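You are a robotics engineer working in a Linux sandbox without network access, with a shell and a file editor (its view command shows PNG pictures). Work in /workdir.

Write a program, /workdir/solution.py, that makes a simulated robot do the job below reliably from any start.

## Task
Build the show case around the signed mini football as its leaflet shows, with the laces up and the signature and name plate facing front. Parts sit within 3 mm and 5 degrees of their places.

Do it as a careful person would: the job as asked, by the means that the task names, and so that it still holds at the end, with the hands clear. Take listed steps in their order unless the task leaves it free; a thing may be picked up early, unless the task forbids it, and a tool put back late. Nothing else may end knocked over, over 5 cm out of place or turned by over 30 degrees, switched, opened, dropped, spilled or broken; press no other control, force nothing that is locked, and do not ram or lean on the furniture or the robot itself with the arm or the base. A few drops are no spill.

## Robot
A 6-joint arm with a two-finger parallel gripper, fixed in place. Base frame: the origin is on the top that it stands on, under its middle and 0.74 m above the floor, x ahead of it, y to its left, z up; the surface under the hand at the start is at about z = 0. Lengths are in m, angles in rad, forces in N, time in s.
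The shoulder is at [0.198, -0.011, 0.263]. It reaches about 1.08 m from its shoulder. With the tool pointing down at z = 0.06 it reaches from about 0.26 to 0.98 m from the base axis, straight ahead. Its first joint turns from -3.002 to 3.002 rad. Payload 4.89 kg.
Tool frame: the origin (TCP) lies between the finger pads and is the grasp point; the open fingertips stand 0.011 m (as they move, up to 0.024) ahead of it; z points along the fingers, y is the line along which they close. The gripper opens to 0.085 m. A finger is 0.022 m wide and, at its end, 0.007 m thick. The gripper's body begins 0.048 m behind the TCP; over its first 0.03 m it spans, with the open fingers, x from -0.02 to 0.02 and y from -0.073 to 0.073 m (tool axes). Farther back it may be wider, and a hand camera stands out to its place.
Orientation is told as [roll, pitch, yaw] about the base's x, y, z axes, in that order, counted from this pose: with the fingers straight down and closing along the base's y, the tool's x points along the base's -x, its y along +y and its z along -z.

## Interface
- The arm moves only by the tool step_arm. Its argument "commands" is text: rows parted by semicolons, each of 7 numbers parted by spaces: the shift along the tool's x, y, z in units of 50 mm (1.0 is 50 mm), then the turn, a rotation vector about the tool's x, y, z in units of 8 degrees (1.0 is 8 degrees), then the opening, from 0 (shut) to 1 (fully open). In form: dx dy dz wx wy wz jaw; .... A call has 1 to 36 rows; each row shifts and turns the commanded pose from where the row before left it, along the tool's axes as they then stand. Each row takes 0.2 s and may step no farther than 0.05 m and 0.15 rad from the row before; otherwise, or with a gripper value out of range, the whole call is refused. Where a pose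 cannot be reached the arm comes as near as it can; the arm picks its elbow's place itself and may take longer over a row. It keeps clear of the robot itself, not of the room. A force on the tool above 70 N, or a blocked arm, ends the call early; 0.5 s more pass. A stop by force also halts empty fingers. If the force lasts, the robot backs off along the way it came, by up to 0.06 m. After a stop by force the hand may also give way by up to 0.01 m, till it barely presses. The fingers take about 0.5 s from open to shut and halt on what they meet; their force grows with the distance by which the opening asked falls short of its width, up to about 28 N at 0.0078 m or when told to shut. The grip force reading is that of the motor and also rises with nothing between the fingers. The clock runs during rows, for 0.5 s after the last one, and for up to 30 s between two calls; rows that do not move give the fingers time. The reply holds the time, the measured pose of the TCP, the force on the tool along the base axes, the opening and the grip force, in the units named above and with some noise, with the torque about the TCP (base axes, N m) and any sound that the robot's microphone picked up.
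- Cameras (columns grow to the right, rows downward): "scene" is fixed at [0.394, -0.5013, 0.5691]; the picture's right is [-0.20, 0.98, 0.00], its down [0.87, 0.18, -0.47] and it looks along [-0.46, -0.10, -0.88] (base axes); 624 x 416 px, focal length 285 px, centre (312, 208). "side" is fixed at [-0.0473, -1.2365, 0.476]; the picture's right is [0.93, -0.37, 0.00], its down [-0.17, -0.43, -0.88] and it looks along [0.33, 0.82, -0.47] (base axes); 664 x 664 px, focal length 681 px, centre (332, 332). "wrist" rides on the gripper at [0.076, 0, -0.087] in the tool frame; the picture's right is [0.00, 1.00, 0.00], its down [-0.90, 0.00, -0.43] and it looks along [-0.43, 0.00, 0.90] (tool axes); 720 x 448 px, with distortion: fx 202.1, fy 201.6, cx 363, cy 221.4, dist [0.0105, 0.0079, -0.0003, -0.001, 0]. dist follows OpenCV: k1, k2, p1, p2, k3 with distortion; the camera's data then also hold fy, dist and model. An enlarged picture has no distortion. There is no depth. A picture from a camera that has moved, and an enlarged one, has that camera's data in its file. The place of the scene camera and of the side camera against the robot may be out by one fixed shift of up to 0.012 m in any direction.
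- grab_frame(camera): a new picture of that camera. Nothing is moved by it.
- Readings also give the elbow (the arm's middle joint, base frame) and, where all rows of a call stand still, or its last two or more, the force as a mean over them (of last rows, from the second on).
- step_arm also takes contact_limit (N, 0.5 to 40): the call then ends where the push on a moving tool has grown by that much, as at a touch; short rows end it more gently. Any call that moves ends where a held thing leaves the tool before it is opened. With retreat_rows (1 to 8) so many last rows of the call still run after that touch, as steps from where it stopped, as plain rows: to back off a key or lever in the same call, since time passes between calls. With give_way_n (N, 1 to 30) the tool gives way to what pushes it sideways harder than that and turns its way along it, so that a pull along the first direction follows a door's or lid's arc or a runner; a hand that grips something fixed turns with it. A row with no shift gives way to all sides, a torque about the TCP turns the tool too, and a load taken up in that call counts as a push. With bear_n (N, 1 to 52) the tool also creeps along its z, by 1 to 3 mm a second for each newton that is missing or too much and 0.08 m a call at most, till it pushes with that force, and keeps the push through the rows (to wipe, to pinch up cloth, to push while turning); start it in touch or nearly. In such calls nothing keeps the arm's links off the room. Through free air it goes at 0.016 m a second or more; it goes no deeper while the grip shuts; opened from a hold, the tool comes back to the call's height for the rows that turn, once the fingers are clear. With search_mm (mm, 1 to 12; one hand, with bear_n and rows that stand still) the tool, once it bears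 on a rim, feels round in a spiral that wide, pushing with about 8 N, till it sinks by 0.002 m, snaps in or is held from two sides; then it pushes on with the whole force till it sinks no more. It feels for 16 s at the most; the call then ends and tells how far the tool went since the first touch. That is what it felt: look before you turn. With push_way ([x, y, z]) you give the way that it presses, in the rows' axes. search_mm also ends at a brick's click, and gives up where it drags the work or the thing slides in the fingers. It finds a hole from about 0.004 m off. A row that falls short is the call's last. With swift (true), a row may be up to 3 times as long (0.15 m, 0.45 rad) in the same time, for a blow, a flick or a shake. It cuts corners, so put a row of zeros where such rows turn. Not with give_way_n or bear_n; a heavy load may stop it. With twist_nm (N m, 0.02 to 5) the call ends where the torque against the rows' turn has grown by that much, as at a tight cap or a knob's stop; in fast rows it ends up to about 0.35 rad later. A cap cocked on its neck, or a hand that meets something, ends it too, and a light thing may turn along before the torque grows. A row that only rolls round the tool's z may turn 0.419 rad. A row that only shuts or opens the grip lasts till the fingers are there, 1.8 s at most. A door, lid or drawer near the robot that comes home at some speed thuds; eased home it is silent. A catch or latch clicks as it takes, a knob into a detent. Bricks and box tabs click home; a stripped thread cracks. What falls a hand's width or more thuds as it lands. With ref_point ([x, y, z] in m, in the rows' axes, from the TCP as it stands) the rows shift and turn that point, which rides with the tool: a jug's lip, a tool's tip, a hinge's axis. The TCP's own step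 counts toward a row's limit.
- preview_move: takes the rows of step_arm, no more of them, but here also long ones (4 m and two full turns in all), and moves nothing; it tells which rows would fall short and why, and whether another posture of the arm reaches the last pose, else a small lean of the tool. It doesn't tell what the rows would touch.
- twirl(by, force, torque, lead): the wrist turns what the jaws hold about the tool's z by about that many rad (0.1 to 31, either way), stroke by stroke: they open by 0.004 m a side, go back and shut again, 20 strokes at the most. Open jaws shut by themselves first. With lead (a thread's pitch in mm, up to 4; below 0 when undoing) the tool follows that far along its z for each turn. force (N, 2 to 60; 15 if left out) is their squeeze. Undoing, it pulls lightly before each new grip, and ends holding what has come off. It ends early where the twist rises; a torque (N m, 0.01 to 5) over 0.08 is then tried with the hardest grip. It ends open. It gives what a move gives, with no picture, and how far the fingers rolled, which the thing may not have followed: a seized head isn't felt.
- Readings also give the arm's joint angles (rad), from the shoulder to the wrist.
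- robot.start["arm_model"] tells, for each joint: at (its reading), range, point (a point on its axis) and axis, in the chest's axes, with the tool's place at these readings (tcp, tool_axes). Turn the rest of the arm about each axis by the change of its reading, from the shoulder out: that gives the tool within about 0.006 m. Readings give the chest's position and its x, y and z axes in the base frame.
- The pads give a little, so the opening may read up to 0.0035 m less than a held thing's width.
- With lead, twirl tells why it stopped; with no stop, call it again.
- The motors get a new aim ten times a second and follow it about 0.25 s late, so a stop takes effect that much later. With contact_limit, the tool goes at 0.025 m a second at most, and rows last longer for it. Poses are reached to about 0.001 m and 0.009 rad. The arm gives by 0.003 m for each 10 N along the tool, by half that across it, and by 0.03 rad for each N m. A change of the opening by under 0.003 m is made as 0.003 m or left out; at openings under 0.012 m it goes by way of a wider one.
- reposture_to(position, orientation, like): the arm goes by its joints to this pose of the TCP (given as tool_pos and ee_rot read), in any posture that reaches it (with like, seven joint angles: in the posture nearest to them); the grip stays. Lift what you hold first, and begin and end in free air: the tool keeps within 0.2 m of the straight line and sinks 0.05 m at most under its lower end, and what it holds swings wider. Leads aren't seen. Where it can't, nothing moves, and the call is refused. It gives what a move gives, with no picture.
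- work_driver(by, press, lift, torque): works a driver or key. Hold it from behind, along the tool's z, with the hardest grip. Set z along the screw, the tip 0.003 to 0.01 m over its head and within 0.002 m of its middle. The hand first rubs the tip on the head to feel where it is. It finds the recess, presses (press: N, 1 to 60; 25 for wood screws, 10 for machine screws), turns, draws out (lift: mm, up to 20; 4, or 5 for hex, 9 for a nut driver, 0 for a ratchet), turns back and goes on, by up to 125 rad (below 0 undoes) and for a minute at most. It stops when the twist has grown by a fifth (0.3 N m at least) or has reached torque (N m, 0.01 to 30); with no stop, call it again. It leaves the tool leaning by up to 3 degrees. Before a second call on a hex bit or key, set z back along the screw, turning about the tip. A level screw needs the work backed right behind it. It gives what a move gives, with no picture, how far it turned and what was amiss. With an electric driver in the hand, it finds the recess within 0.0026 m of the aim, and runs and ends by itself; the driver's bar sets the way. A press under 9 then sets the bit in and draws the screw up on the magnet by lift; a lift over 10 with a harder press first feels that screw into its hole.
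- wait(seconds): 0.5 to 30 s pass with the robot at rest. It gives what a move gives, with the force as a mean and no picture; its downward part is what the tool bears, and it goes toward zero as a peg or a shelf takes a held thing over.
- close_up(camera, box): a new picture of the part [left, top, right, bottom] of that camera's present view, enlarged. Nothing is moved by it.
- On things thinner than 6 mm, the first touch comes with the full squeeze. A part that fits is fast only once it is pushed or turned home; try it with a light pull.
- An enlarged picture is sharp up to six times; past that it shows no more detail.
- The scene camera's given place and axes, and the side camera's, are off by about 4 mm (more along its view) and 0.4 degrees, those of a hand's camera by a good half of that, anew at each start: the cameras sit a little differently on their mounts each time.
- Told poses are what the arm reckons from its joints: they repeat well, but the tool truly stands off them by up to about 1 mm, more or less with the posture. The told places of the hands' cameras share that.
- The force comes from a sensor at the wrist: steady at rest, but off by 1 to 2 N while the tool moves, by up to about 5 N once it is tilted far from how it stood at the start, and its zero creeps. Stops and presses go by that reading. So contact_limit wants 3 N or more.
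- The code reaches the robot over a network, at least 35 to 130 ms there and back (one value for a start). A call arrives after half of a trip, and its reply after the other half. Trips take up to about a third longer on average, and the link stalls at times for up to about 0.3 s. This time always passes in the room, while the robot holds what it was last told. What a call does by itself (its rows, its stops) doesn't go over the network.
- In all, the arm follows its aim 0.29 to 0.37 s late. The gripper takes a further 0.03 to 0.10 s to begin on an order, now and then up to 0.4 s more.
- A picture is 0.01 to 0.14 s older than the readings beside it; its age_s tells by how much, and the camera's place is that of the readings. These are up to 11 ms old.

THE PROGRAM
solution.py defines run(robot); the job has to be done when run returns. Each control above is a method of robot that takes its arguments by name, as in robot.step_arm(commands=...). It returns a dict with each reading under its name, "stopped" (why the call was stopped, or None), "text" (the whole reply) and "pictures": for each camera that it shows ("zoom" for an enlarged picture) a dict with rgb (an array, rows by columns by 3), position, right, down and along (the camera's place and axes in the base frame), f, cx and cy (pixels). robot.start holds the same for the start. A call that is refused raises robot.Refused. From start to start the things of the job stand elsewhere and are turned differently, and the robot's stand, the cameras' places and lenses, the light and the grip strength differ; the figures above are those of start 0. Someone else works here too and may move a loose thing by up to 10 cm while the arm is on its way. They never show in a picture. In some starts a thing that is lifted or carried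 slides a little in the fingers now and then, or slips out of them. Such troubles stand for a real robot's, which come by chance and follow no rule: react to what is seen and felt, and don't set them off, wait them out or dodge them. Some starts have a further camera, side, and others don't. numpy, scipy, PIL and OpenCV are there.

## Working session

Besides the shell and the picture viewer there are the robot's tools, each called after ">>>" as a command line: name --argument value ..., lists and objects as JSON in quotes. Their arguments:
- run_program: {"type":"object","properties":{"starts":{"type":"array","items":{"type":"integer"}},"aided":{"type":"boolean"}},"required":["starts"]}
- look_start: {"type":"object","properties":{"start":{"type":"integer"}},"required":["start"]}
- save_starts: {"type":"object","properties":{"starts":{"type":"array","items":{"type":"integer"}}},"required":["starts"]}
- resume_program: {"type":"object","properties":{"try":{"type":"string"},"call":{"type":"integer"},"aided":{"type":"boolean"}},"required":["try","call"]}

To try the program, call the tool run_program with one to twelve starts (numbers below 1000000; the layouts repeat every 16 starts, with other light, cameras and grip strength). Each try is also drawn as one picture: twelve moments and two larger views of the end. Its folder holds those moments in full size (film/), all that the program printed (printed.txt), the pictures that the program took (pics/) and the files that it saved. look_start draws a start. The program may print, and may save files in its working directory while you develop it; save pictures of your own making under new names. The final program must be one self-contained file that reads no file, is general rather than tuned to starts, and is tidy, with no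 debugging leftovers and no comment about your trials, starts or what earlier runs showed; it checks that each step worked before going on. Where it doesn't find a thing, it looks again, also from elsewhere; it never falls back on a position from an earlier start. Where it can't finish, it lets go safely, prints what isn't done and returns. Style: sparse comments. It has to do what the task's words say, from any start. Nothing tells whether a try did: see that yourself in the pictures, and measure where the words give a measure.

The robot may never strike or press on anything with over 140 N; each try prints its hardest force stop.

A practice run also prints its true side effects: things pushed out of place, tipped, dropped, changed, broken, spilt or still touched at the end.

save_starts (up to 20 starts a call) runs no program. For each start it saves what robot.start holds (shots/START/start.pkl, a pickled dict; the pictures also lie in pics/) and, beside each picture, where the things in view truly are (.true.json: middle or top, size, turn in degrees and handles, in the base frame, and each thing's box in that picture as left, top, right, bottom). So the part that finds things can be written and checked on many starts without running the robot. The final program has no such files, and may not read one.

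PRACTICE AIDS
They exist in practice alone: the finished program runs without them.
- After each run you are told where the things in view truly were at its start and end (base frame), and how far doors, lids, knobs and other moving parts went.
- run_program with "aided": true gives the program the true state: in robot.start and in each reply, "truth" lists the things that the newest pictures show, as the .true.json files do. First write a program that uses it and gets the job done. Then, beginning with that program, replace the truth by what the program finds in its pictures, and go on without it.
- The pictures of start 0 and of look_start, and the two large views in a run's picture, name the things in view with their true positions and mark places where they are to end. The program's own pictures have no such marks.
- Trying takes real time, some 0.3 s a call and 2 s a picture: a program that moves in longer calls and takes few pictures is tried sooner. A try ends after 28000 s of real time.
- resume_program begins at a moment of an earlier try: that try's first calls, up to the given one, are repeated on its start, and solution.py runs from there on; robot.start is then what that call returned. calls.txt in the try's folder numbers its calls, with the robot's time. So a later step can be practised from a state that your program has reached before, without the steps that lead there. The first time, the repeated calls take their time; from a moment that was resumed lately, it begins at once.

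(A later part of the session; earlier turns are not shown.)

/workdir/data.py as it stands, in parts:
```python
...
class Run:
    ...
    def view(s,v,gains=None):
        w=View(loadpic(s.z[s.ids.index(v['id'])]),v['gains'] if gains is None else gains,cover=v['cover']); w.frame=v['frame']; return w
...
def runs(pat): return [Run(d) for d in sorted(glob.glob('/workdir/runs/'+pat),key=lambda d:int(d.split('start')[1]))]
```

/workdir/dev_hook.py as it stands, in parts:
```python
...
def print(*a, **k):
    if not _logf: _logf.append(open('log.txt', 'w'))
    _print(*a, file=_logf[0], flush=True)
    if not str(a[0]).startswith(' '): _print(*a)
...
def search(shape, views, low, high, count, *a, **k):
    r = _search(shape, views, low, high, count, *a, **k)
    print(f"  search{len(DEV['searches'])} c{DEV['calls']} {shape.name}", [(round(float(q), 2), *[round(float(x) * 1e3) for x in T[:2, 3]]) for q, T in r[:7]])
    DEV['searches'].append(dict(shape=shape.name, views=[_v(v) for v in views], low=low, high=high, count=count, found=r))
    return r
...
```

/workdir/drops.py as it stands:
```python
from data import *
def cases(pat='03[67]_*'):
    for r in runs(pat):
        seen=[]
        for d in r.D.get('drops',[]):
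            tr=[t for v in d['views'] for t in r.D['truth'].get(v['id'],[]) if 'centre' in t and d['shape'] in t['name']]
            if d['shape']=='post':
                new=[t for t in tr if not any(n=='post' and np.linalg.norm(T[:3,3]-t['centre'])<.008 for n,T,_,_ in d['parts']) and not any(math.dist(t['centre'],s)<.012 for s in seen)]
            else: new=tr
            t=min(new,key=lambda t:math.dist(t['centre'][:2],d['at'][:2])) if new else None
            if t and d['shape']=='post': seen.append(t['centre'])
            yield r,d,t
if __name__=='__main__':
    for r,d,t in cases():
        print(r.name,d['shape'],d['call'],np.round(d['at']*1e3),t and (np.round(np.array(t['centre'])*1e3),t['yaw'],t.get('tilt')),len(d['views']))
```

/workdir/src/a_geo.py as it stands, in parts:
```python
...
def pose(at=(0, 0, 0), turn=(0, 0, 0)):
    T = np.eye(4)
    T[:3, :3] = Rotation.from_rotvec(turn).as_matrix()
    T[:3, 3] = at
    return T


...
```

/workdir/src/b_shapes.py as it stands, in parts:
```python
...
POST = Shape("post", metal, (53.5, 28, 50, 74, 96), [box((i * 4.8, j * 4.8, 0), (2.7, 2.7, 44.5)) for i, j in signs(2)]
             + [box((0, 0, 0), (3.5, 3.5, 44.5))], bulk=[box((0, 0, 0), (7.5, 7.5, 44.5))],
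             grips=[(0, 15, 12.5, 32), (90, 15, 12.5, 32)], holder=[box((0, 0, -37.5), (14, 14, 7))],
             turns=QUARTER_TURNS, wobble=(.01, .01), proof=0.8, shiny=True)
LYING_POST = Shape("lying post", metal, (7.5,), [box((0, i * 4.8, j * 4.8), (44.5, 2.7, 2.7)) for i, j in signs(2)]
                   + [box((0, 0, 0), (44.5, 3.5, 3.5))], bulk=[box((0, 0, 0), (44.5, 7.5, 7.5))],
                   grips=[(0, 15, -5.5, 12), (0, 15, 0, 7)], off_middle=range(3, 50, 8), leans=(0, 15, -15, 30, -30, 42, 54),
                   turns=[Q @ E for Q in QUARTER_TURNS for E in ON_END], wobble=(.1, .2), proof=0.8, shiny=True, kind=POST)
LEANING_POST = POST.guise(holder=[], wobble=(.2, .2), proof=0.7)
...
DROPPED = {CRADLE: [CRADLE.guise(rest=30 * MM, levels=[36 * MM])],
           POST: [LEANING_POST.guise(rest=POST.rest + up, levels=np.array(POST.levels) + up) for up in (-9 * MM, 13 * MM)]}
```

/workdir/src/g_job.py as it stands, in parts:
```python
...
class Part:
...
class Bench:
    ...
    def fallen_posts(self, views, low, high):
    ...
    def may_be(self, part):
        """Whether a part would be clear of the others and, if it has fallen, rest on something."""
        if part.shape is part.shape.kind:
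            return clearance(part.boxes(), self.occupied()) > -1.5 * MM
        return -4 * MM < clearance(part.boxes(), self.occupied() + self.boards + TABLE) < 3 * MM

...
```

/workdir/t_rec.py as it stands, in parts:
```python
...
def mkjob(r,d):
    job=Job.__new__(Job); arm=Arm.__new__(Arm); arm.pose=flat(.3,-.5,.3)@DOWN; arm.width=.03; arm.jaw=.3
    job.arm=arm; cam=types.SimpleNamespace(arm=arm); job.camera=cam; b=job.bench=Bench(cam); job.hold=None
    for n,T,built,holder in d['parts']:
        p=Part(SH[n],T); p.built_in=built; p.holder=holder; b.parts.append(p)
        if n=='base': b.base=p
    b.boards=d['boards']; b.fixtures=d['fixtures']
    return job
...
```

```bash
cd /workdir && python3 - <<'E'
from data import *
r=Run('041_start67')
for c,k,x in r.D['log']:
    if 1360<=c<=1365 or c in (1318,1319): print(c,k['commands'][:70],np.round(np.array(x['tool_pos'])*1e3,1),np.round(np.degrees(x['ee_rot'])),x['ft_force'],x['grip_width'])
E
grep -l "out of reach" runs/03[4-9]*/log.txt runs/04*/log.txt; ./lg 041_start66 160 | grep -B60 "does not go in" | grep -v "search\|measure_base\|settle" | grep -A7 "stock" | cut -c1-190
```

```text
1318 -0.00218 -0.00076 0.09409 -0.00093 -0.00091 0.00151 0.31765; -0.00217  [ 270.5 -306.2   46.1] [-0. 15. 75.] [1.4, -1.1, -1.2] 0.0267
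1319 0.00000 0.00000 0.00000 0.00000 0.00000 0.00000 0.00000; 0.00000 0.000 [ 270.5 -306.1   46.2] [-0. 15. 75.] [1.2, 1.0, 0.3] 0.0149
1360 0.00005 -0.00005 0.02600 -0.00000 -0.00000 0.00000 0.00000 [ 251.5 -232.9   39.1] [ 0. -0.  4.] [0.5, -0.3, -1.3] 0.0149
1361 0.00005 -0.00005 0.02600 -0.00000 -0.00000 0.00000 0.00000 [ 251.5 -232.8   37.5] [ 0. -0.  4.] [0.6, 0.0, -1.0] 0.0149
1362 0.00008 -0.00005 0.02600 0.00000 -0.00000 0.00000 0.00000 [ 251.5 -232.7   37. ] [ 0. -0.  4.] [0.4, 0.1, -1.1] 0.0149
1363 0.00005 -0.00005 0.02600 -0.00000 -0.00000 0.00000 0.00000 [ 251.9 -232.2   36.8] [ 0. -0.  4.] [0.4, -0.6, -0.2] 0.0149
1364 0.00000 0.00000 0.00000 0.00000 0.00000 0.00000 0.29294; 0.00000 0.000 [ 252.  -232.4   36.5] [ 0. -0.  4.] [0.6, 0.0, -0.8] 0.0248
1365 0.00000 0.00000 -0.17500 0.00000 -0.00000 -0.00000 0.29294; -0.00000 0 [ 252.1 -232.2   71.9] [ 0. -0.  4.] [1.0, 0.4, -0.5] 0.0248
runs/037_start49/log.txt
runs/037_start54/log.txt
runs/041_start67/log.txt
 stock c569 at [275. -746.] [] posts [(225, -847, 54, 0), (232, -545, 53, 0), (319, -569, 53, 180), (342, -457, 62, 17)]
 stock c578 at [278. -246.] [] posts [(225, -847, 54, 0), (232, -545, 53, 0), (319, -569, 53, 180), (342, -457, 62, 17)]
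 fit102 c604 inspect post 1.00 by [-0.1 -0.1 0.5] [-0.1 -0.1 -0.5] -> [224.9 -848.2 54. ] [-0.1 -0.1 0.6] ERR [-0.1 -1.2 0. ] yaw -90.0 tilt 0
 fit103 c607 pick_up post 1.00 by [-0.1 0.8 0.2] [0.1 0. -0.3] -> [224.8 -847.4 53.7] [-0. -0.1 0.3] ERR [-0.2 -0.4 -0.3] yaw -90.0 tilt 0
 grip c609 0.0 -> 14.7 21.0 [-0.5 -0.1 0.2] tool [224.2 -846.9 91. ] [0.1 -0.1 0.2] t 707.2
 fit104 c612 measure_held post 0.95 by [0. -0. 0.2] [-0. 0.2 0. ] -> [351.1 -450.3 106.4] [-0.3 -0. -15. ] ERR [-0.9 -0.3 0.4] yaw -105.0 tilt 0 slid -0.2 0 [0.
 STOP 614 stopped in row 8: the force on the tool changed by as much as was asked; the commanded pose now lies on the row's line, as far along as the tool got [
 TEXT 614 stopped in row 8: the force on the tool changed by as much as was asked; the commanded pose now lies on the row's line, as far along as the tool got
 fit112 c615 measure_held post 0.89 by [-0. -0. -0.] [-0. 0. 0.] -> [350.9 -451. 81.9] [-0.4 -0. -15. ] ERR [-0.1 -0. -0.1] yaw -105.0 tilt 0 slid 0.0 0 [0.89 0
```

```bash
cd /workdir && cat > t_st.py <<'E'
from t_rec import *
code={POST:'P',LYING_POST:'L',LEANING_POST:'N',DROPPED[POST][0]:'T',DROPPED[POST][1]:'B'}
def stock(r,d):
    V=[r.view(v) for v in d['views']]; job=mkjob(r,d); b=job.bench
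    posts={(*t['centre'],t['tilt']) for v in d['views'] for t in r.D['truth'].get(v['id'],[]) if 'post' in t['name']}
    posts=[p for p in posts if not any(np.linalg.norm(q.pose[:3,3]-p[:3])<.005 for q in b.parts) and (np.array(p[:2])>d['low']).all() and (np.array(p[:2])<d['high']).all()]
    return V,b,posts
if __name__=='__main__':
 for r in runs(sys.argv[1]):
  for d in r.D['stocks'][1:]:
    V,b,posts=stock(r,d)
    if len(V)<2 or not any(3<p[3]%180<55 or 125<p[3]<177 for p in posts): continue
    F=list(b.fallen_posts(V,d['low'],d['high']))+[(q,Part(s,T)) for s in (POST,*DROPPED[POST]) for q,T in search(s,V,d['low'],d['high'],7)]
    F=sorted([(q,p) for q,p in F if q>.15],key=lambda x:-x[0])
    err=lambda p: round(1e3*min(np.linalg.norm(p.pose[:3,3]-c[:3]) for c in posts))
    print(r.name,d['call'],posts,' '.join(f"{code[p.shape]}{q:.2f}/{err(p)}{'' if b.may_be(p) else 'x'}" for q,p in F[:7]))
E
python3 t_st.py '04[01]_*'
```

```text
040_start64 466 [(0.196, -0.591, 0.043, 23), (0.236, -0.595, 0.029, 75)] L0.53/4x L0.51/4x L0.45/3 N0.36/1 L0.32/11x N0.30/12 L0.28/14x
041_start66 551 [(0.342, -0.457, 0.062, 17)] N0.37/8x N0.31/10x P0.25/116x L0.24/118x B0.24/115x L0.23/222x L0.21/178x
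041_start66 560 [(0.342, -0.457, 0.062, 17)] N0.41/1x N0.38/1x L0.28/274x P0.25/116x L0.22/97x T0.22/120x L0.21/118x
```

```bash
cd /workdir && wc -l src/*.py && cat mk.sh && cat src/g_job.py
```

```text
  134 src/a_geo.py
  171 src/b_shapes.py
  180 src/c_fit.py
  176 src/d_arm.py
   95 src/e_eyes.py
  126 src/f_find.py
  518 src/g_job.py
 1400 total
#!/bin/bash
# mk.sh [extra files]: builds solution.py
cd /workdir && cat src/[a-z]_*.py "$@" > solution.py && python3 -c "import solution" && wc -l solution.py


# ---------------------------------------------------------------- what stands where

STATIONS = [(0.22, -0.75), (0.22, -0.45), (0.22, -0.15)]
OUTER_STATIONS = [(0.42, 0.0), (0.42, -0.35), (0.42, -0.7), (0.25, -0.9), (0.0, -0.7), (0.02, -0.4)]
STOCK = {CRADLE: 1, BALL: 1, LID: 1, LONG_PANE: 2, SHORT_PANE: 2, POST: 4, PLATE: 1}
TABLE = [box((0, 0, -50), (2000, 2000, 50))]
LEAFLET, LEAFLET_LEAN = [box((100, 0, 150), (100, 2000, 150))], math.radians(25)


class Part:
    def __init__(self, shape, T):
        self.shape, self.pose, self.built_in = shape, T, False
        self.holder = moved(flat(*T[:3, 3], yaw_of(T)), shape.holder)

    def boxes(self):
        return moved(self.pose, self.shape.bulk)

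    def outer(self, margin):
        return apply(self.pose, signs(3) * (self.shape.half + margin))


class Bench:
    def __init__(self, camera):
        self.camera, self.arm = camera, camera.arm
        self.parts, self.base, self.boards, self.fixtures, self.mistaken = [], None, [], [], []

    def loose(self, shape):
        return [p for p in self.parts if p.shape.kind is shape and not p.built_in]

    def obstacles(self, part):
        return self.boards + self.fixtures + [b for p in self.parts for b in p.holder + (p.boxes() if p is not part else [])]

    def looks_at(self, part, views, offset=np.eye(4)):
        cover = [b for p in self.parts for b in p.holder + (moved(p.pose, p.shape.opaque) if p is not part else [])]
        return looks_at(part.shape, [view.behind(cover) for view in views], offset)

    def measure(self, part, views, *args, **options):
        return fit(self.looks_at(part, views), part.pose, *args, **options)

    def sweep_table(self, stations):
        """Views from the stations, beginning at the nearer end, and the area that they show."""
        ends = [np.linalg.norm(self.arm.pose[:2, 3] - stations[k]) for k in (0, -1)]
        views = self.camera.scan([(at, at) for at in (stations if ends[0] < ends[1] else stations[::-1])], 0.25)
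        return views, np.min(stations, axis=0) - 0.3, np.minimum(np.max(stations, axis=0) + 0.3, (0.55, 0.3))

    def look_around(self, middle, half=0.17):
        """Views of a square of the table from three sides, and its corners."""
        middle = np.array(middle[:2])
        eyes = [middle + (0.1 * math.cos(angle), 0.1 * math.sin(angle)) for angle in np.radians((20, 140, 260))]
        return self.camera.scan([(eye, middle) for eye in eyes], half), middle - half, middle + half

    def survey(self):
        views, low, high = self.sweep_table(STATIONS)
        self.camera.balance(views)
        self.find_base(views, low, high)
        for attempt in range(3):
            if self.calibrate():
                break
            self.find_base(*self.look_around(self.base.pose[:3, 3], 0.22))
        else:
            raise Trouble("the base cannot be measured")
        for view in views:
            view.frame = view.told @ self.camera.mount
        for quality, T in search(BOARD, views, low, high, 4):
            if quality > 0.2 and clearance(moved(T, BOARD.bulk), self.boards) > -10 * MM:
                self.boards += moved(T, BOARD.bulk)
                views += self.camera.scan([(T[:2, 3], T[:2, 3])], 0.13)
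        self.take_stock(views, low, high, fallen=False)

    def find_base(self, *sight):
        for stations in (STATIONS, OUTER_STATIONS, None):
            found = search(BASE, *sight, 2, best=1)
            if found and found[0][0] > 0.2:
                if self.base is None:
                    self.base = Part(BASE, found[0][1])
                    self.base.built_in = True
                    self.parts.append(self.base)
                return self.move_base(found[0][1])
            if stations:
                sight = self.sweep_table(stations)
        raise Trouble("the base is nowhere to be seen")

    def move_base(self, T):
        change = T @ inv(self.base.pose)
        for part in self.parts:
            if part.built_in:
                part.pose = change @ part.pose

    def calibrate(self):
        base, views, poses = self.base, [], []
        first = yaw_of(self.arm.pose @ DOWN)
        for k, height in enumerate((0.3, 0.3, 0.22, 0.3, 0.22, 0.22)):
            yaw = first + k * math.tau / 6
            eye = apply(flat(*base.pose[:2, 3], 0, yaw), (-0.05, 0.075 * (-1) ** k, height))
            view = self.camera.look_from(eye, base.outer(12 * MM), yaw)
            T, share = self.measure(base, [view], [.01, .01, .004, .01, .01, .1], [.006, .006, .004, 0, 0, .04])
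            if share < 0.6:
                return False
            views.append(view)
            poses.append(T)
            self.move_base(flat(*T[:2, 3], BASE.rest, yaw_of(T)))
        self.move_base(self.camera.calibrate(base.pose, poses, views))
        return True

    def missing(self, kind):
        return STOCK[kind] - sum(p.shape.kind is kind for p in self.parts)

    def occupied(self):
        return [b for p in self.parts for b in p.holder + p.boxes()]

    def take_stock(self, views, low, high, fallen=True):
        """Finds the missing parts within an area."""
        for kind in filter(self.missing, STOCK):
            shapes = [kind, *DROPPED.get(kind, ())] if fallen else [kind]
            found = [(quality, Part(shape, T)) for shape in shapes
                     for quality, T in search(shape, views, low, high, 3 * self.missing(kind) + 4)]
            if kind is POST and fallen and len(views) > 1:
                found += self.fallen_posts(views, low, high)
            found = [(quality * 0.7 ** sum(p.shape is part.shape and gap(p.pose, part.pose)[0] < 0.01 for p in self.mistaken), part)
                     for quality, part in found]
            for quality, part in sorted(found, key=lambda item: -item[0]):
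                if self.missing(kind) and quality > self.doubt(part) and self.may_be(part):
                    self.parts.append(part)
        behind = corners(self.boards + self.occupied())[:, 0].max() + 0.02
        self.arm.keep_out = moved(pose(behind * X, LEAFLET_LEAN * Y), LEAFLET)

    def fallen_posts(self, views, low, high):
        for score, T in bars(views, low, high, self.occupied(), 8):
            looks = self.looks_at(Part(LYING_POST, T), views)
            T, _ = fit(looks, T, [.01, .006, .012, .05, .15, .1], [.012, .004, .012, 0, .06, .03], reaches=ROUGH[:2])
            T, share = best_of(fit(looks, T @ pose(turn=roll * X), [.005, .003, .005, .3, .1, .1],
                                   [.004, .002, .003, 0, 0, 0], reaches=ROUGH[1:]) for roll in (0, 0.5, -0.5))
            if abs(T[2, 0]) > 0.6:
                yield score * share, Part(LEANING_POST, max((T @ E for E in ON_END), key=lambda P: P[2, 2]))
            else:
                yield score * share, Part(LYING_POST, T)

    def doubt(self, part):
        """How clearly a part must be seen; more so where it was not to be expected."""
        if part.holder and clearance(part.holder, self.boards) > 2 * MM:
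            return 0.4
        return 0.32 if part.shape.kind is POST and not part.holder else 0.24

    def may_be(self, part):
        """Whether a part would be clear of the others and, if it has fallen, rest on something."""
        if part.shape is part.shape.kind:
            return clearance(part.boxes(), self.occupied()) > -1.5 * MM
        return -4 * MM < clearance(part.boxes(), self.occupied() + self.boards + TABLE) < 3 * MM

    def fetch(self, kind):
        """The loose part of this kind that is nearest to the base; any that is missing is looked for first."""
        places = [self.base.pose[:2, 3], *(board[:2, 3] for board, _ in self.boards)]
        for middle in places + ([] if self.loose(kind) else STATIONS + OUTER_STATIONS):
            if self.missing(kind):
                with contextlib.suppress(NoViewpoint):
                    self.take_stock(*self.look_around(middle))
        if not self.loose(kind):
            raise Trouble(f"no {kind.name} is to be seen")
        return min(self.loose(kind), key=lambda p: (bool(p.holder), gap(p.pose, self.base.pose)[0]))

    def side_views(self, part):
        """Views of a part from two sides, its front and back where they can be had."""
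        x, y = unit(part.pose[:3, :2].T * (1, 1, 0))
        y = y * np.sign(y @ (self.arm.pose[:3, 3] - part.pose[:3, 3]) + 1e-9)
        views = []
        tiers = (0.16, VIEW_Z, 0.2), (0.3, LOW_VIEW_Z, 0.6)
        for (distance, height, unseen), side in itertools.product(tiers, (y, -y, x, -x)):
            eye = np.r_[(part.pose[:3, 3] + distance * side)[:2], height]
            if len(views) < 2 and hidden(part.outer(0), eye, STAND).mean() < unseen:
                with contextlib.suppress(NoViewpoint):
                    views.append(self.camera.look_from(eye, part.outer(12 * MM)))
        return views

    def inspect(self, part):
        """Measures a part from its sides, and tells its front by the writing."""
        shape, views = part.shape, self.side_views(part)
        starts = [(part.pose, shape.wobble)]
        if shape is LYING_POST:
            starts = [(flat(*part.pose[:3, 3], yaw_of(part.pose)), (1e-5, 1e-5))]
            starts += [(part.pose @ pose(turn=roll * X), shape.wobble) for roll in (0, 0.4, -0.4)]
        fits = [fit(self.looks_at(part, views), T, [.01, .01, .004, *wobble, .1], [.006, .006, .009, 0, 0, .06], reaches=ROUGH)
                for T, wobble in starts]
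        T, share = fits[0] if fits[0][1] > 0.85 else best_of(fits)
        if share < shape.proof:
            self.mistaken.append(part)
            raise Trouble(f"the {shape.name} is not where it was")
        if part.holder and T[2, 3] < shape.rest + 2.5 * MM:
            T[2, 3] = shape.rest
        if shape in (BALL, PLATE):
            marks = [writing(shape, T @ S, views) for S in HALF_TURN]
            marks = [0.055 if mark is None else mark for mark in marks]
            if max(marks) < 1.6 * min(marks):
                raise Trouble(f"the {shape.name} shows no writing")
            T = T @ HALF_TURN[int(np.argmax(marks))]
        part.pose = T

    def lean(self, part, place):
        """How far a part leans in its slot, seen from the end that is farther from the robot."""
        along = part.pose[:3, 0] * np.sign(part.pose[:3, 0] @ (part.pose[:3, 3] - SHOULDER))
        view = self.camera.look_from(np.r_[(part.pose[:3, 3] + 0.17 * along)[:2], 0.3], part.outer(8 * MM))
        self.measure_base()
        part.pose = self.base.pose @ place
        T, share = self.measure(part, [view], [.001, .001, .0005, .2, .003, .01], [0, .0015, 0, .18, 0, 0])
        return gap(T, part.pose)[1] if share > 0.45 else math.inf

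    def measure_base(self):
        """Measures the base and the posts in it from where the hand is; tells whether they are still there."""
        members = [p for p in self.parts if p.built_in and p.shape in (BASE, POST)]
        view = self.camera.shoot(np.vstack([p.outer(3 * MM) for p in members]))
        looks = [look for p in members for look in self.looks_at(p, [view], inv(self.base.pose) @ p.pose)]
        T, share = fit(looks, self.base.pose, [.003, .003, .0002, 1e-4, 1e-4, .02], [.003, .003, 0, 0, 0, .02])
        if share > 0.35:
            self.move_base(T)
        return share > 0.35


# ---------------------------------------------------------------- the job

class Step:
    """A part's place on the base, how far it goes in after passing the rim, and its play (millimetres)."""

    def __init__(self, shape, at, entry, play, yaw=0):
        self.shape, self.entry, self.play = shape, entry * MM, play * MM
        self.place = flat(*np.array(at) * MM, math.radians(yaw))


PLATE_STEP = Step(PLATE, (0, SLOT_Y, 16), 8, 0.6)
STEPS = [Step(CRADLE, (0, CASE_Y, 14), 5, 0.6),
         Step(BALL, (0, CASE_Y, 43.4), 4, 1.0),
         PLATE_STEP,
         *(Step(POST, (i * POST_X, CASE_Y + j * POST_Y, 41.5), 14, 0.45) for i, j in signs(2)),
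         *(Step(SHORT_PANE, (i * POST_X, CASE_Y, 48), 75, 0.6, yaw=90) for i in (-1, 1)),
         *(Step(LONG_PANE, (0, CASE_Y + j * POST_Y, 48), 75, 0.6) for j in (1, -1)),
         Step(LID, (0, CASE_Y, 94), 8.5, 1.2)]
PROBES = np.array([(0, 0), (0, 0), (1, 0), (-1, 0), (0, 1), (0, -1), (2, 0), (-2, 0), (3, 0), (-3, 0)]) * 0.8 * MM
HOVER, MEASURING_HEIGHT = 7 * MM, 40 * MM
SKEWS = np.radians([0 * X, 15 * Z, -15 * Z, 15 * X, -15 * X, 30 * X, -30 * X])


class Hold:
    """How a part is gripped: the tool's pose on it, and where it then is in the hand."""

    def __init__(self, part, grasp, width, bite, skew, place):
        self.part, self.grasp, self.width, self.bite, self.skew, self.place = part, grasp, width, bite, skew, place
        self.in_hand, self.origin = inv(grasp), part.pose
        self.lift = (22 if part.shape.kind.holder else 4) * MM * Z
        upright = (part.pose @ grasp)[2, 2] < -0.99
        self.backoff = pose(-(bite + 0.02 if upright else 0.07) * Z)

    def note(self, tool, keep=(1, 1, 1)):
        """Takes the part's measured pose, as far as flat pads let it lie so."""
        slip = inv(tool) @ self.part.pose @ self.grasp
        turns = (1, 1, 1) if self.part.shape in (BALL, LID) else Y
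        self.in_hand = pose(slip[:3, 3] * keep, turn_of(slip) * turns) @ inv(self.grasp)


class Job:
    def __init__(self, robot):
        self.arm = Arm(robot)
        self.camera = Camera(robot, self.arm)
        self.bench = Bench(self.camera)
        self.hold, self.done = None, 0

    def holds(self, part, step, skews):
        """Ways to take a part and put it in, the best first."""
        shape, others, options = part.shape, self.bench.obstacles(part) + TABLE + STAND + self.arm.keep_out, []
        for (turn, width, tip, bite), flip, off, lean, skew in itertools.product(shape.grips, (0, 180), shape.off_middle,
                                                                                 shape.leans, skews):
            depth = (bite / 2 - 11 * abs(math.sin(lean))) / math.cos(lean) * MM - fingertip(width * MM)
            grasp = pose(turn=math.radians(turn + flip) * Z) @ pose(off * (1 - abs(lean) / 2) * X, skew) @ pose((tip + bite / 2) * MM * Z)
            grasp = grasp @ DOWN @ pose(turn=lean * Y) @ pose(depth * Z)
            hand, take = fingers(width * MM + 12 * MM) + PALM + WRIST, part.pose @ grasp
            room = clearance(moved(take, hand), others) if within_limits(take) else 0
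            for S in shape.turns if room > 0 else ():
                hold = Hold(part, grasp, width * MM, bite * MM, np.linalg.norm(skew), step.place @ S)
                put = self.bench.base.pose @ hold.place @ grasp
                if put[2, 2] < -0.5 and within_limits(put):
                    rising = [shifted(take, hold.lift), *(shifted(take @ hold.backoff, z * Z) for z in (0, 0.03, 0.06))]
                    load = hand + moved(hold.in_hand, shape.bulk)
                    least = min(room, clearance(moved(put, hand) + moved(rising[0], hand), others), 4 * MM,
                                clearance([b for T in rising for b in moved(T, load)], STAND))
                    turning = abs(swing(self.arm.pose, take)) + abs(swing(take, put))
                    if least > 0:
                        options.append((4 * (abs(lean) + hold.skew) + 0.1 * turning + 30 * off - 0.6 * bite - least / MM, hold))
        return [hold for _, hold in sorted(options, key=lambda option: option[0])]

    def choose_hold(self, part, step, skews=SKEWS[:1]):
        """The best hold that the arm can reach, if there is one."""
        for hold in self.holds(part, step, skews)[:30]:
            take, put = part.pose @ hold.grasp, self.bench.base.pose @ hold.place @ hold.grasp
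            above = take @ hold.backoff
            if self.arm.can_follow(route(self.arm.pose, above) + [take, above] + route(above, put)):
                return hold
        return None

    def approach(self, hold):
        self.arm.jaw = (hold.width + 12 * MM) / FULL_OPENING
        self.arm.travel(hold.part.pose @ hold.grasp @ hold.backoff)

    def close_on(self, hold):
        arm, name = self.arm, hold.part.shape.name
        if arm.follow([hold.part.pose @ hold.grasp], step=5 * MM, rest=2, contact_limit=6):
            arm.go(arm.pose @ hold.backoff, step=10 * MM)
            raise Trouble(f"the fingers met something at the {name}")
        arm.grip(0)
        if not -2.5 * MM < arm.width - hold.width < 1.5 * MM + 0.025 * hold.skew:
            self.let_go()
            raise Trouble(f"the fingers missed the {name}")

    def take(self, part, step):
        self.bench.inspect(part)
        propped = part.shape is LYING_POST and part.pose[2, 2] < 0.9999
        hold = None if propped else self.choose_hold(part, step)
        if hold is None:
            if part.shape is LYING_POST:
                self.lay_out(part, step)
            raise Trouble(f"no way to put the {part.shape.name} in from where it was")
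        self.pick_up(hold)

    def lay_out(self, part, step):
        """Lays a post that is propped up or hemmed in flat on a board, where the hand can lean to it."""
        bench, detour, found = self.bench, copy.copy(step), part.pose
        across, size = np.linspace(-0.07, 0.07, 5), LYING_POST.half
        spots = [board @ flat(x, y, half[2] + size[2], yaw)
                 for (board, half), x, y, yaw in itertools.product(bench.boards, across, across, (0, math.pi / 2))]
        others = bench.obstacles(part)[len(bench.boards):]
        for spot in sorted(spots, key=lambda spot: -clearance([(spot, size)], others))[:6]:
            part.pose, detour.place = spot, inv(bench.base.pose) @ spot @ ON_END[0]
            onward = self.choose_hold(part, step)
            part.pose = found
            hold = onward and self.choose_hold(part, detour, SKEWS)
            if hold:
                self.pick_up(hold)
                hold.origin = bench.base.pose @ hold.place
                return self.put_back()

    def pick_up(self, hold):
        arm, part = self.arm, hold.part
        self.approach(hold)
        view = self.camera.shoot(part.outer(5 * MM))
        part.pose, share = self.bench.measure(part, [view], [.002, .002, .001, .01, .005, .02], [.002, .002, .002, 0, 0, 0])
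        if share < 0.7 * part.shape.proof:
            raise Trouble(f"the {part.shape.name} is not where it was")
        self.close_on(hold)
        self.hold = hold
        self.bench.fixtures += part.holder
        hold.note(arm.pose, keep=(1, 0, 1))
        hold.origin = arm.pose @ hold.in_hand
        arm.go(shifted(arm.pose, hold.lift), shifted(arm.pose @ hold.backoff, hold.lift), step=8 * MM)

    def still_held(self):
        return self.hold is not None and self.arm.width > 0.5 * self.hold.width

    def measure_held(self, turn=0.06):
        """Measures the part in the hand, where it may have slid down and turned between the pads."""
        arm, hold, part = self.arm, self.hold, self.hold.part
        last = arm.pose @ hold.in_hand
        top = shifted(last, ((arm.pose @ inv(hold.grasp)) - last)[2, 3] * Z)
        starts = [shifted(top, -slide * Z) for slide in np.arange(0, hold.bite, 6 * MM)]
        view = self.camera.shoot(np.vstack([apply(T, signs(3) * (part.shape.half + 6 * MM)) for T in starts]))
        looks = self.bench.looks_at(part, [view])
        pads = flat(*apply(arm.pose, (fingertip(arm.width) - hold.bite / 2) * Z), yaw_of(arm.pose @ DOWN))
        loose = 0.02 if part.shape in (BALL, LID) else 0.001
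        prior = [.0004, .001, .004, loose, .001 + turn / 3, loose]
        fits = [fit(looks, last, prior, [0, .001, 0, 0, 0, 0], pads, FINE[1:])]
        fits += [fit(looks, T, prior, [0, .001, .0035, 0, turn, 0], pads) for T in starts]
        scores = [share + level_share(looks, T) + 0.12 * (k == 0) for k, (T, share) in enumerate(fits)]
        part.pose, share = fits[np.argmax(scores)]
        if share < 0.15 or not self.still_held():
            raise Trouble(f"the {part.shape.name} does not sit in the hand")
        hold.note(arm.pose)

    def let_go(self):
        self.hold = None
        self.arm.grip(self.arm.width + 10 * MM)
        self.arm.go(self.arm.pose @ pose(-35 * MM * Z), step=10 * MM)

    def seat(self, goal, entry, play, aside):
        """One attempt at lowering the held part to the goal; tells whether it got there, else lifts it clear."""
        arm, hold = self.arm, self.hold

        def short():
            return (arm.pose @ hold.in_hand)[2, 3] - goal[2, 3]

        across = unit(arm.pose[:3, 1] * (1, 1, 0))
        over = shifted(goal @ inv(hold.in_hand), aside[0] * np.cross(across, Z) + aside[1] * across + (entry + HOVER) * Z)
        ends = signs(3) * hold.part.shape.half
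        feet = apply(hold.in_hand, ends[ends @ goal[2, :3] < 0])
        free = not arm.follow([over], step=5 * MM, contact_limit=4)
        free = free and arm.settle(over, feet, 0.45 * play) and not arm.feel_down(over[2, 3] - HOVER - 2 * MM, 2.5)
        if free and entry > 20 * MM:
            free = not arm.follow([shifted(arm.pose, (12 * MM - short()) * Z)], step=2.5 * MM, contact_limit=4)
        if free:
            arm.feel_down((goal @ hold.grasp)[2, 3] - 0.6 * MM, 3)
        near = min(entry / 2, 3 * MM)
        if short() > near or not self.still_held():
            self.measure_held(turn=0)
        if short() < near:
            hold.part.pose = arm.pose @ hold.in_hand
            return True
        arm.go(shifted(arm.pose, max(entry + MEASURING_HEIGHT - short(), 0) * Z), step=8 * MM)
        return False

    def put(self, step):
        bench, hold, part = self.bench, self.hold, self.hold.part
        self.arm.travel(shifted(bench.base.pose @ hold.place, (step.entry + MEASURING_HEIGHT) * Z) @ inv(hold.in_hand))
        for aside in PROBES:
            self.measure_held()
            if not bench.measure_base():
                raise BaseMoved("the base is not where it was")
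            if self.seat(bench.base.pose @ hold.place, step.entry, step.play, aside):
                break
        else:
            raise Trouble(f"the {part.shape.name} does not go in")
        self.let_go()
        if not self.check(part, step):
            raise Trouble(f"the {part.shape.name} is not in its place")

    def check(self, part, step):
        """Counts a part as built in if it is seen at its place; the name plate may still be tipped."""
        bench, slack = self.bench, (5 if step is PLATE_STEP else 2.5) * MM
        bench.measure_base()
        part.shape, part.pose = step.shape, bench.base.pose @ step.place
        for look in (lambda: [self.camera.shoot(part.outer(5 * MM))], lambda: bench.side_views(part)):
            T, share = bench.measure(part, look(), [.002, .002, .003, .02, .02, .03], [.002, .002, .006, 0, 0, 0])
            distance, angle = gap(T, part.pose)
            if share > step.shape.proof and distance < slack and angle < math.radians(4):
                part.pose, part.built_in = shifted(part.pose, (T - part.pose)[:3, 3] * (.5, .5, 0)), True
                part.holder = []
                return True
        return False

    def straighten_plate(self):
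        """The name plate has play in its slot and may tip; a pinch sets it upright again."""
        part = next(p for p in self.bench.parts if p.shape is PLATE)
        for attempt in range(5):
            with contextlib.suppress(Trouble):
                if self.bench.lean(part, PLATE_STEP.place) < math.radians(2.8):
                    return
                hold = self.choose_hold(part, PLATE_STEP)
                if hold is None:
                    break
                self.approach(hold)
                self.bench.measure_base()
                part.pose = self.bench.base.pose @ PLATE_STEP.place
                self.close_on(hold)
                self.let_go()
        print("the name plate may not stand upright")

    def put_back(self):
        """Sets a held part down where it was taken."""
        hold = self.hold
        self.arm.travel(shifted(hold.origin, (14 * MM + MEASURING_HEIGHT) * Z) @ inv(hold.in_hand))
        for aside in PROBES if hold.part.holder else ():
            with contextlib.suppress(Trouble):
                self.measure_held()
                if self.seat(hold.origin, 14 * MM, 0.6 * MM, aside):
                    break
        else:
            self.arm.feel_down((hold.origin @ hold.grasp)[2, 3], 3)
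        hold.part.pose = hold.origin
        self.let_go()

    def recover(self, part, step):
        """Empties the hand and looks again where a part was last; it may have dropped into its place."""
        hold, last = self.hold, part.pose
        if self.still_held():
            self.put_back()
            last = part.pose
        elif hold:
            last = self.arm.pose @ hold.in_hand
            self.let_go()
            if np.linalg.norm((self.bench.base.pose @ hold.place - last)[:2, 3]) < 0.03 and self.check(part, step):
                return
        self.bench.parts.remove(part)
        self.bench.take_stock(*self.bench.look_around(last[:2, 3]))

    def build(self):
        self.arm.come_forward()
        self.bench.survey()
        for step in STEPS:
            for attempt in range(8):
                part = self.bench.fetch(step.shape)
                try:
                    self.take(part, step)
                    self.put(step)
                    break
                except Trouble as trouble:
                    print(f"trying again: {trouble}")
                    self.recover(part, step)
                    if part.built_in:
                        break
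                    if isinstance(trouble, BaseMoved):
                        self.bench.find_base(*self.bench.look_around(self.bench.base.pose[:3, 3], 0.22))
            else:
                raise Trouble(f"the {step.shape.name} failed too often")
            self.done += 1
            if step in STEPS[3:-2]:
                self.straighten_plate()

    def withdraw(self):
        with contextlib.suppress(Trouble):
            if self.still_held():
                self.put_back()
        with contextlib.suppress(Trouble):
            self.arm.go(shifted(self.arm.pose, max(0.0, TRAVEL_Z + 0.04 - self.arm.pose[2, 3]) * Z))


def run(robot):
    job = Job(robot)
    try:
        job.build()
        print("the show case is built")
    except (Trouble, robot.Refused) as trouble:
        print(f"stopped: {trouble}; not built in: {', '.join(step.shape.name for step in STEPS[job.done:])}")
    job.withdraw()
```

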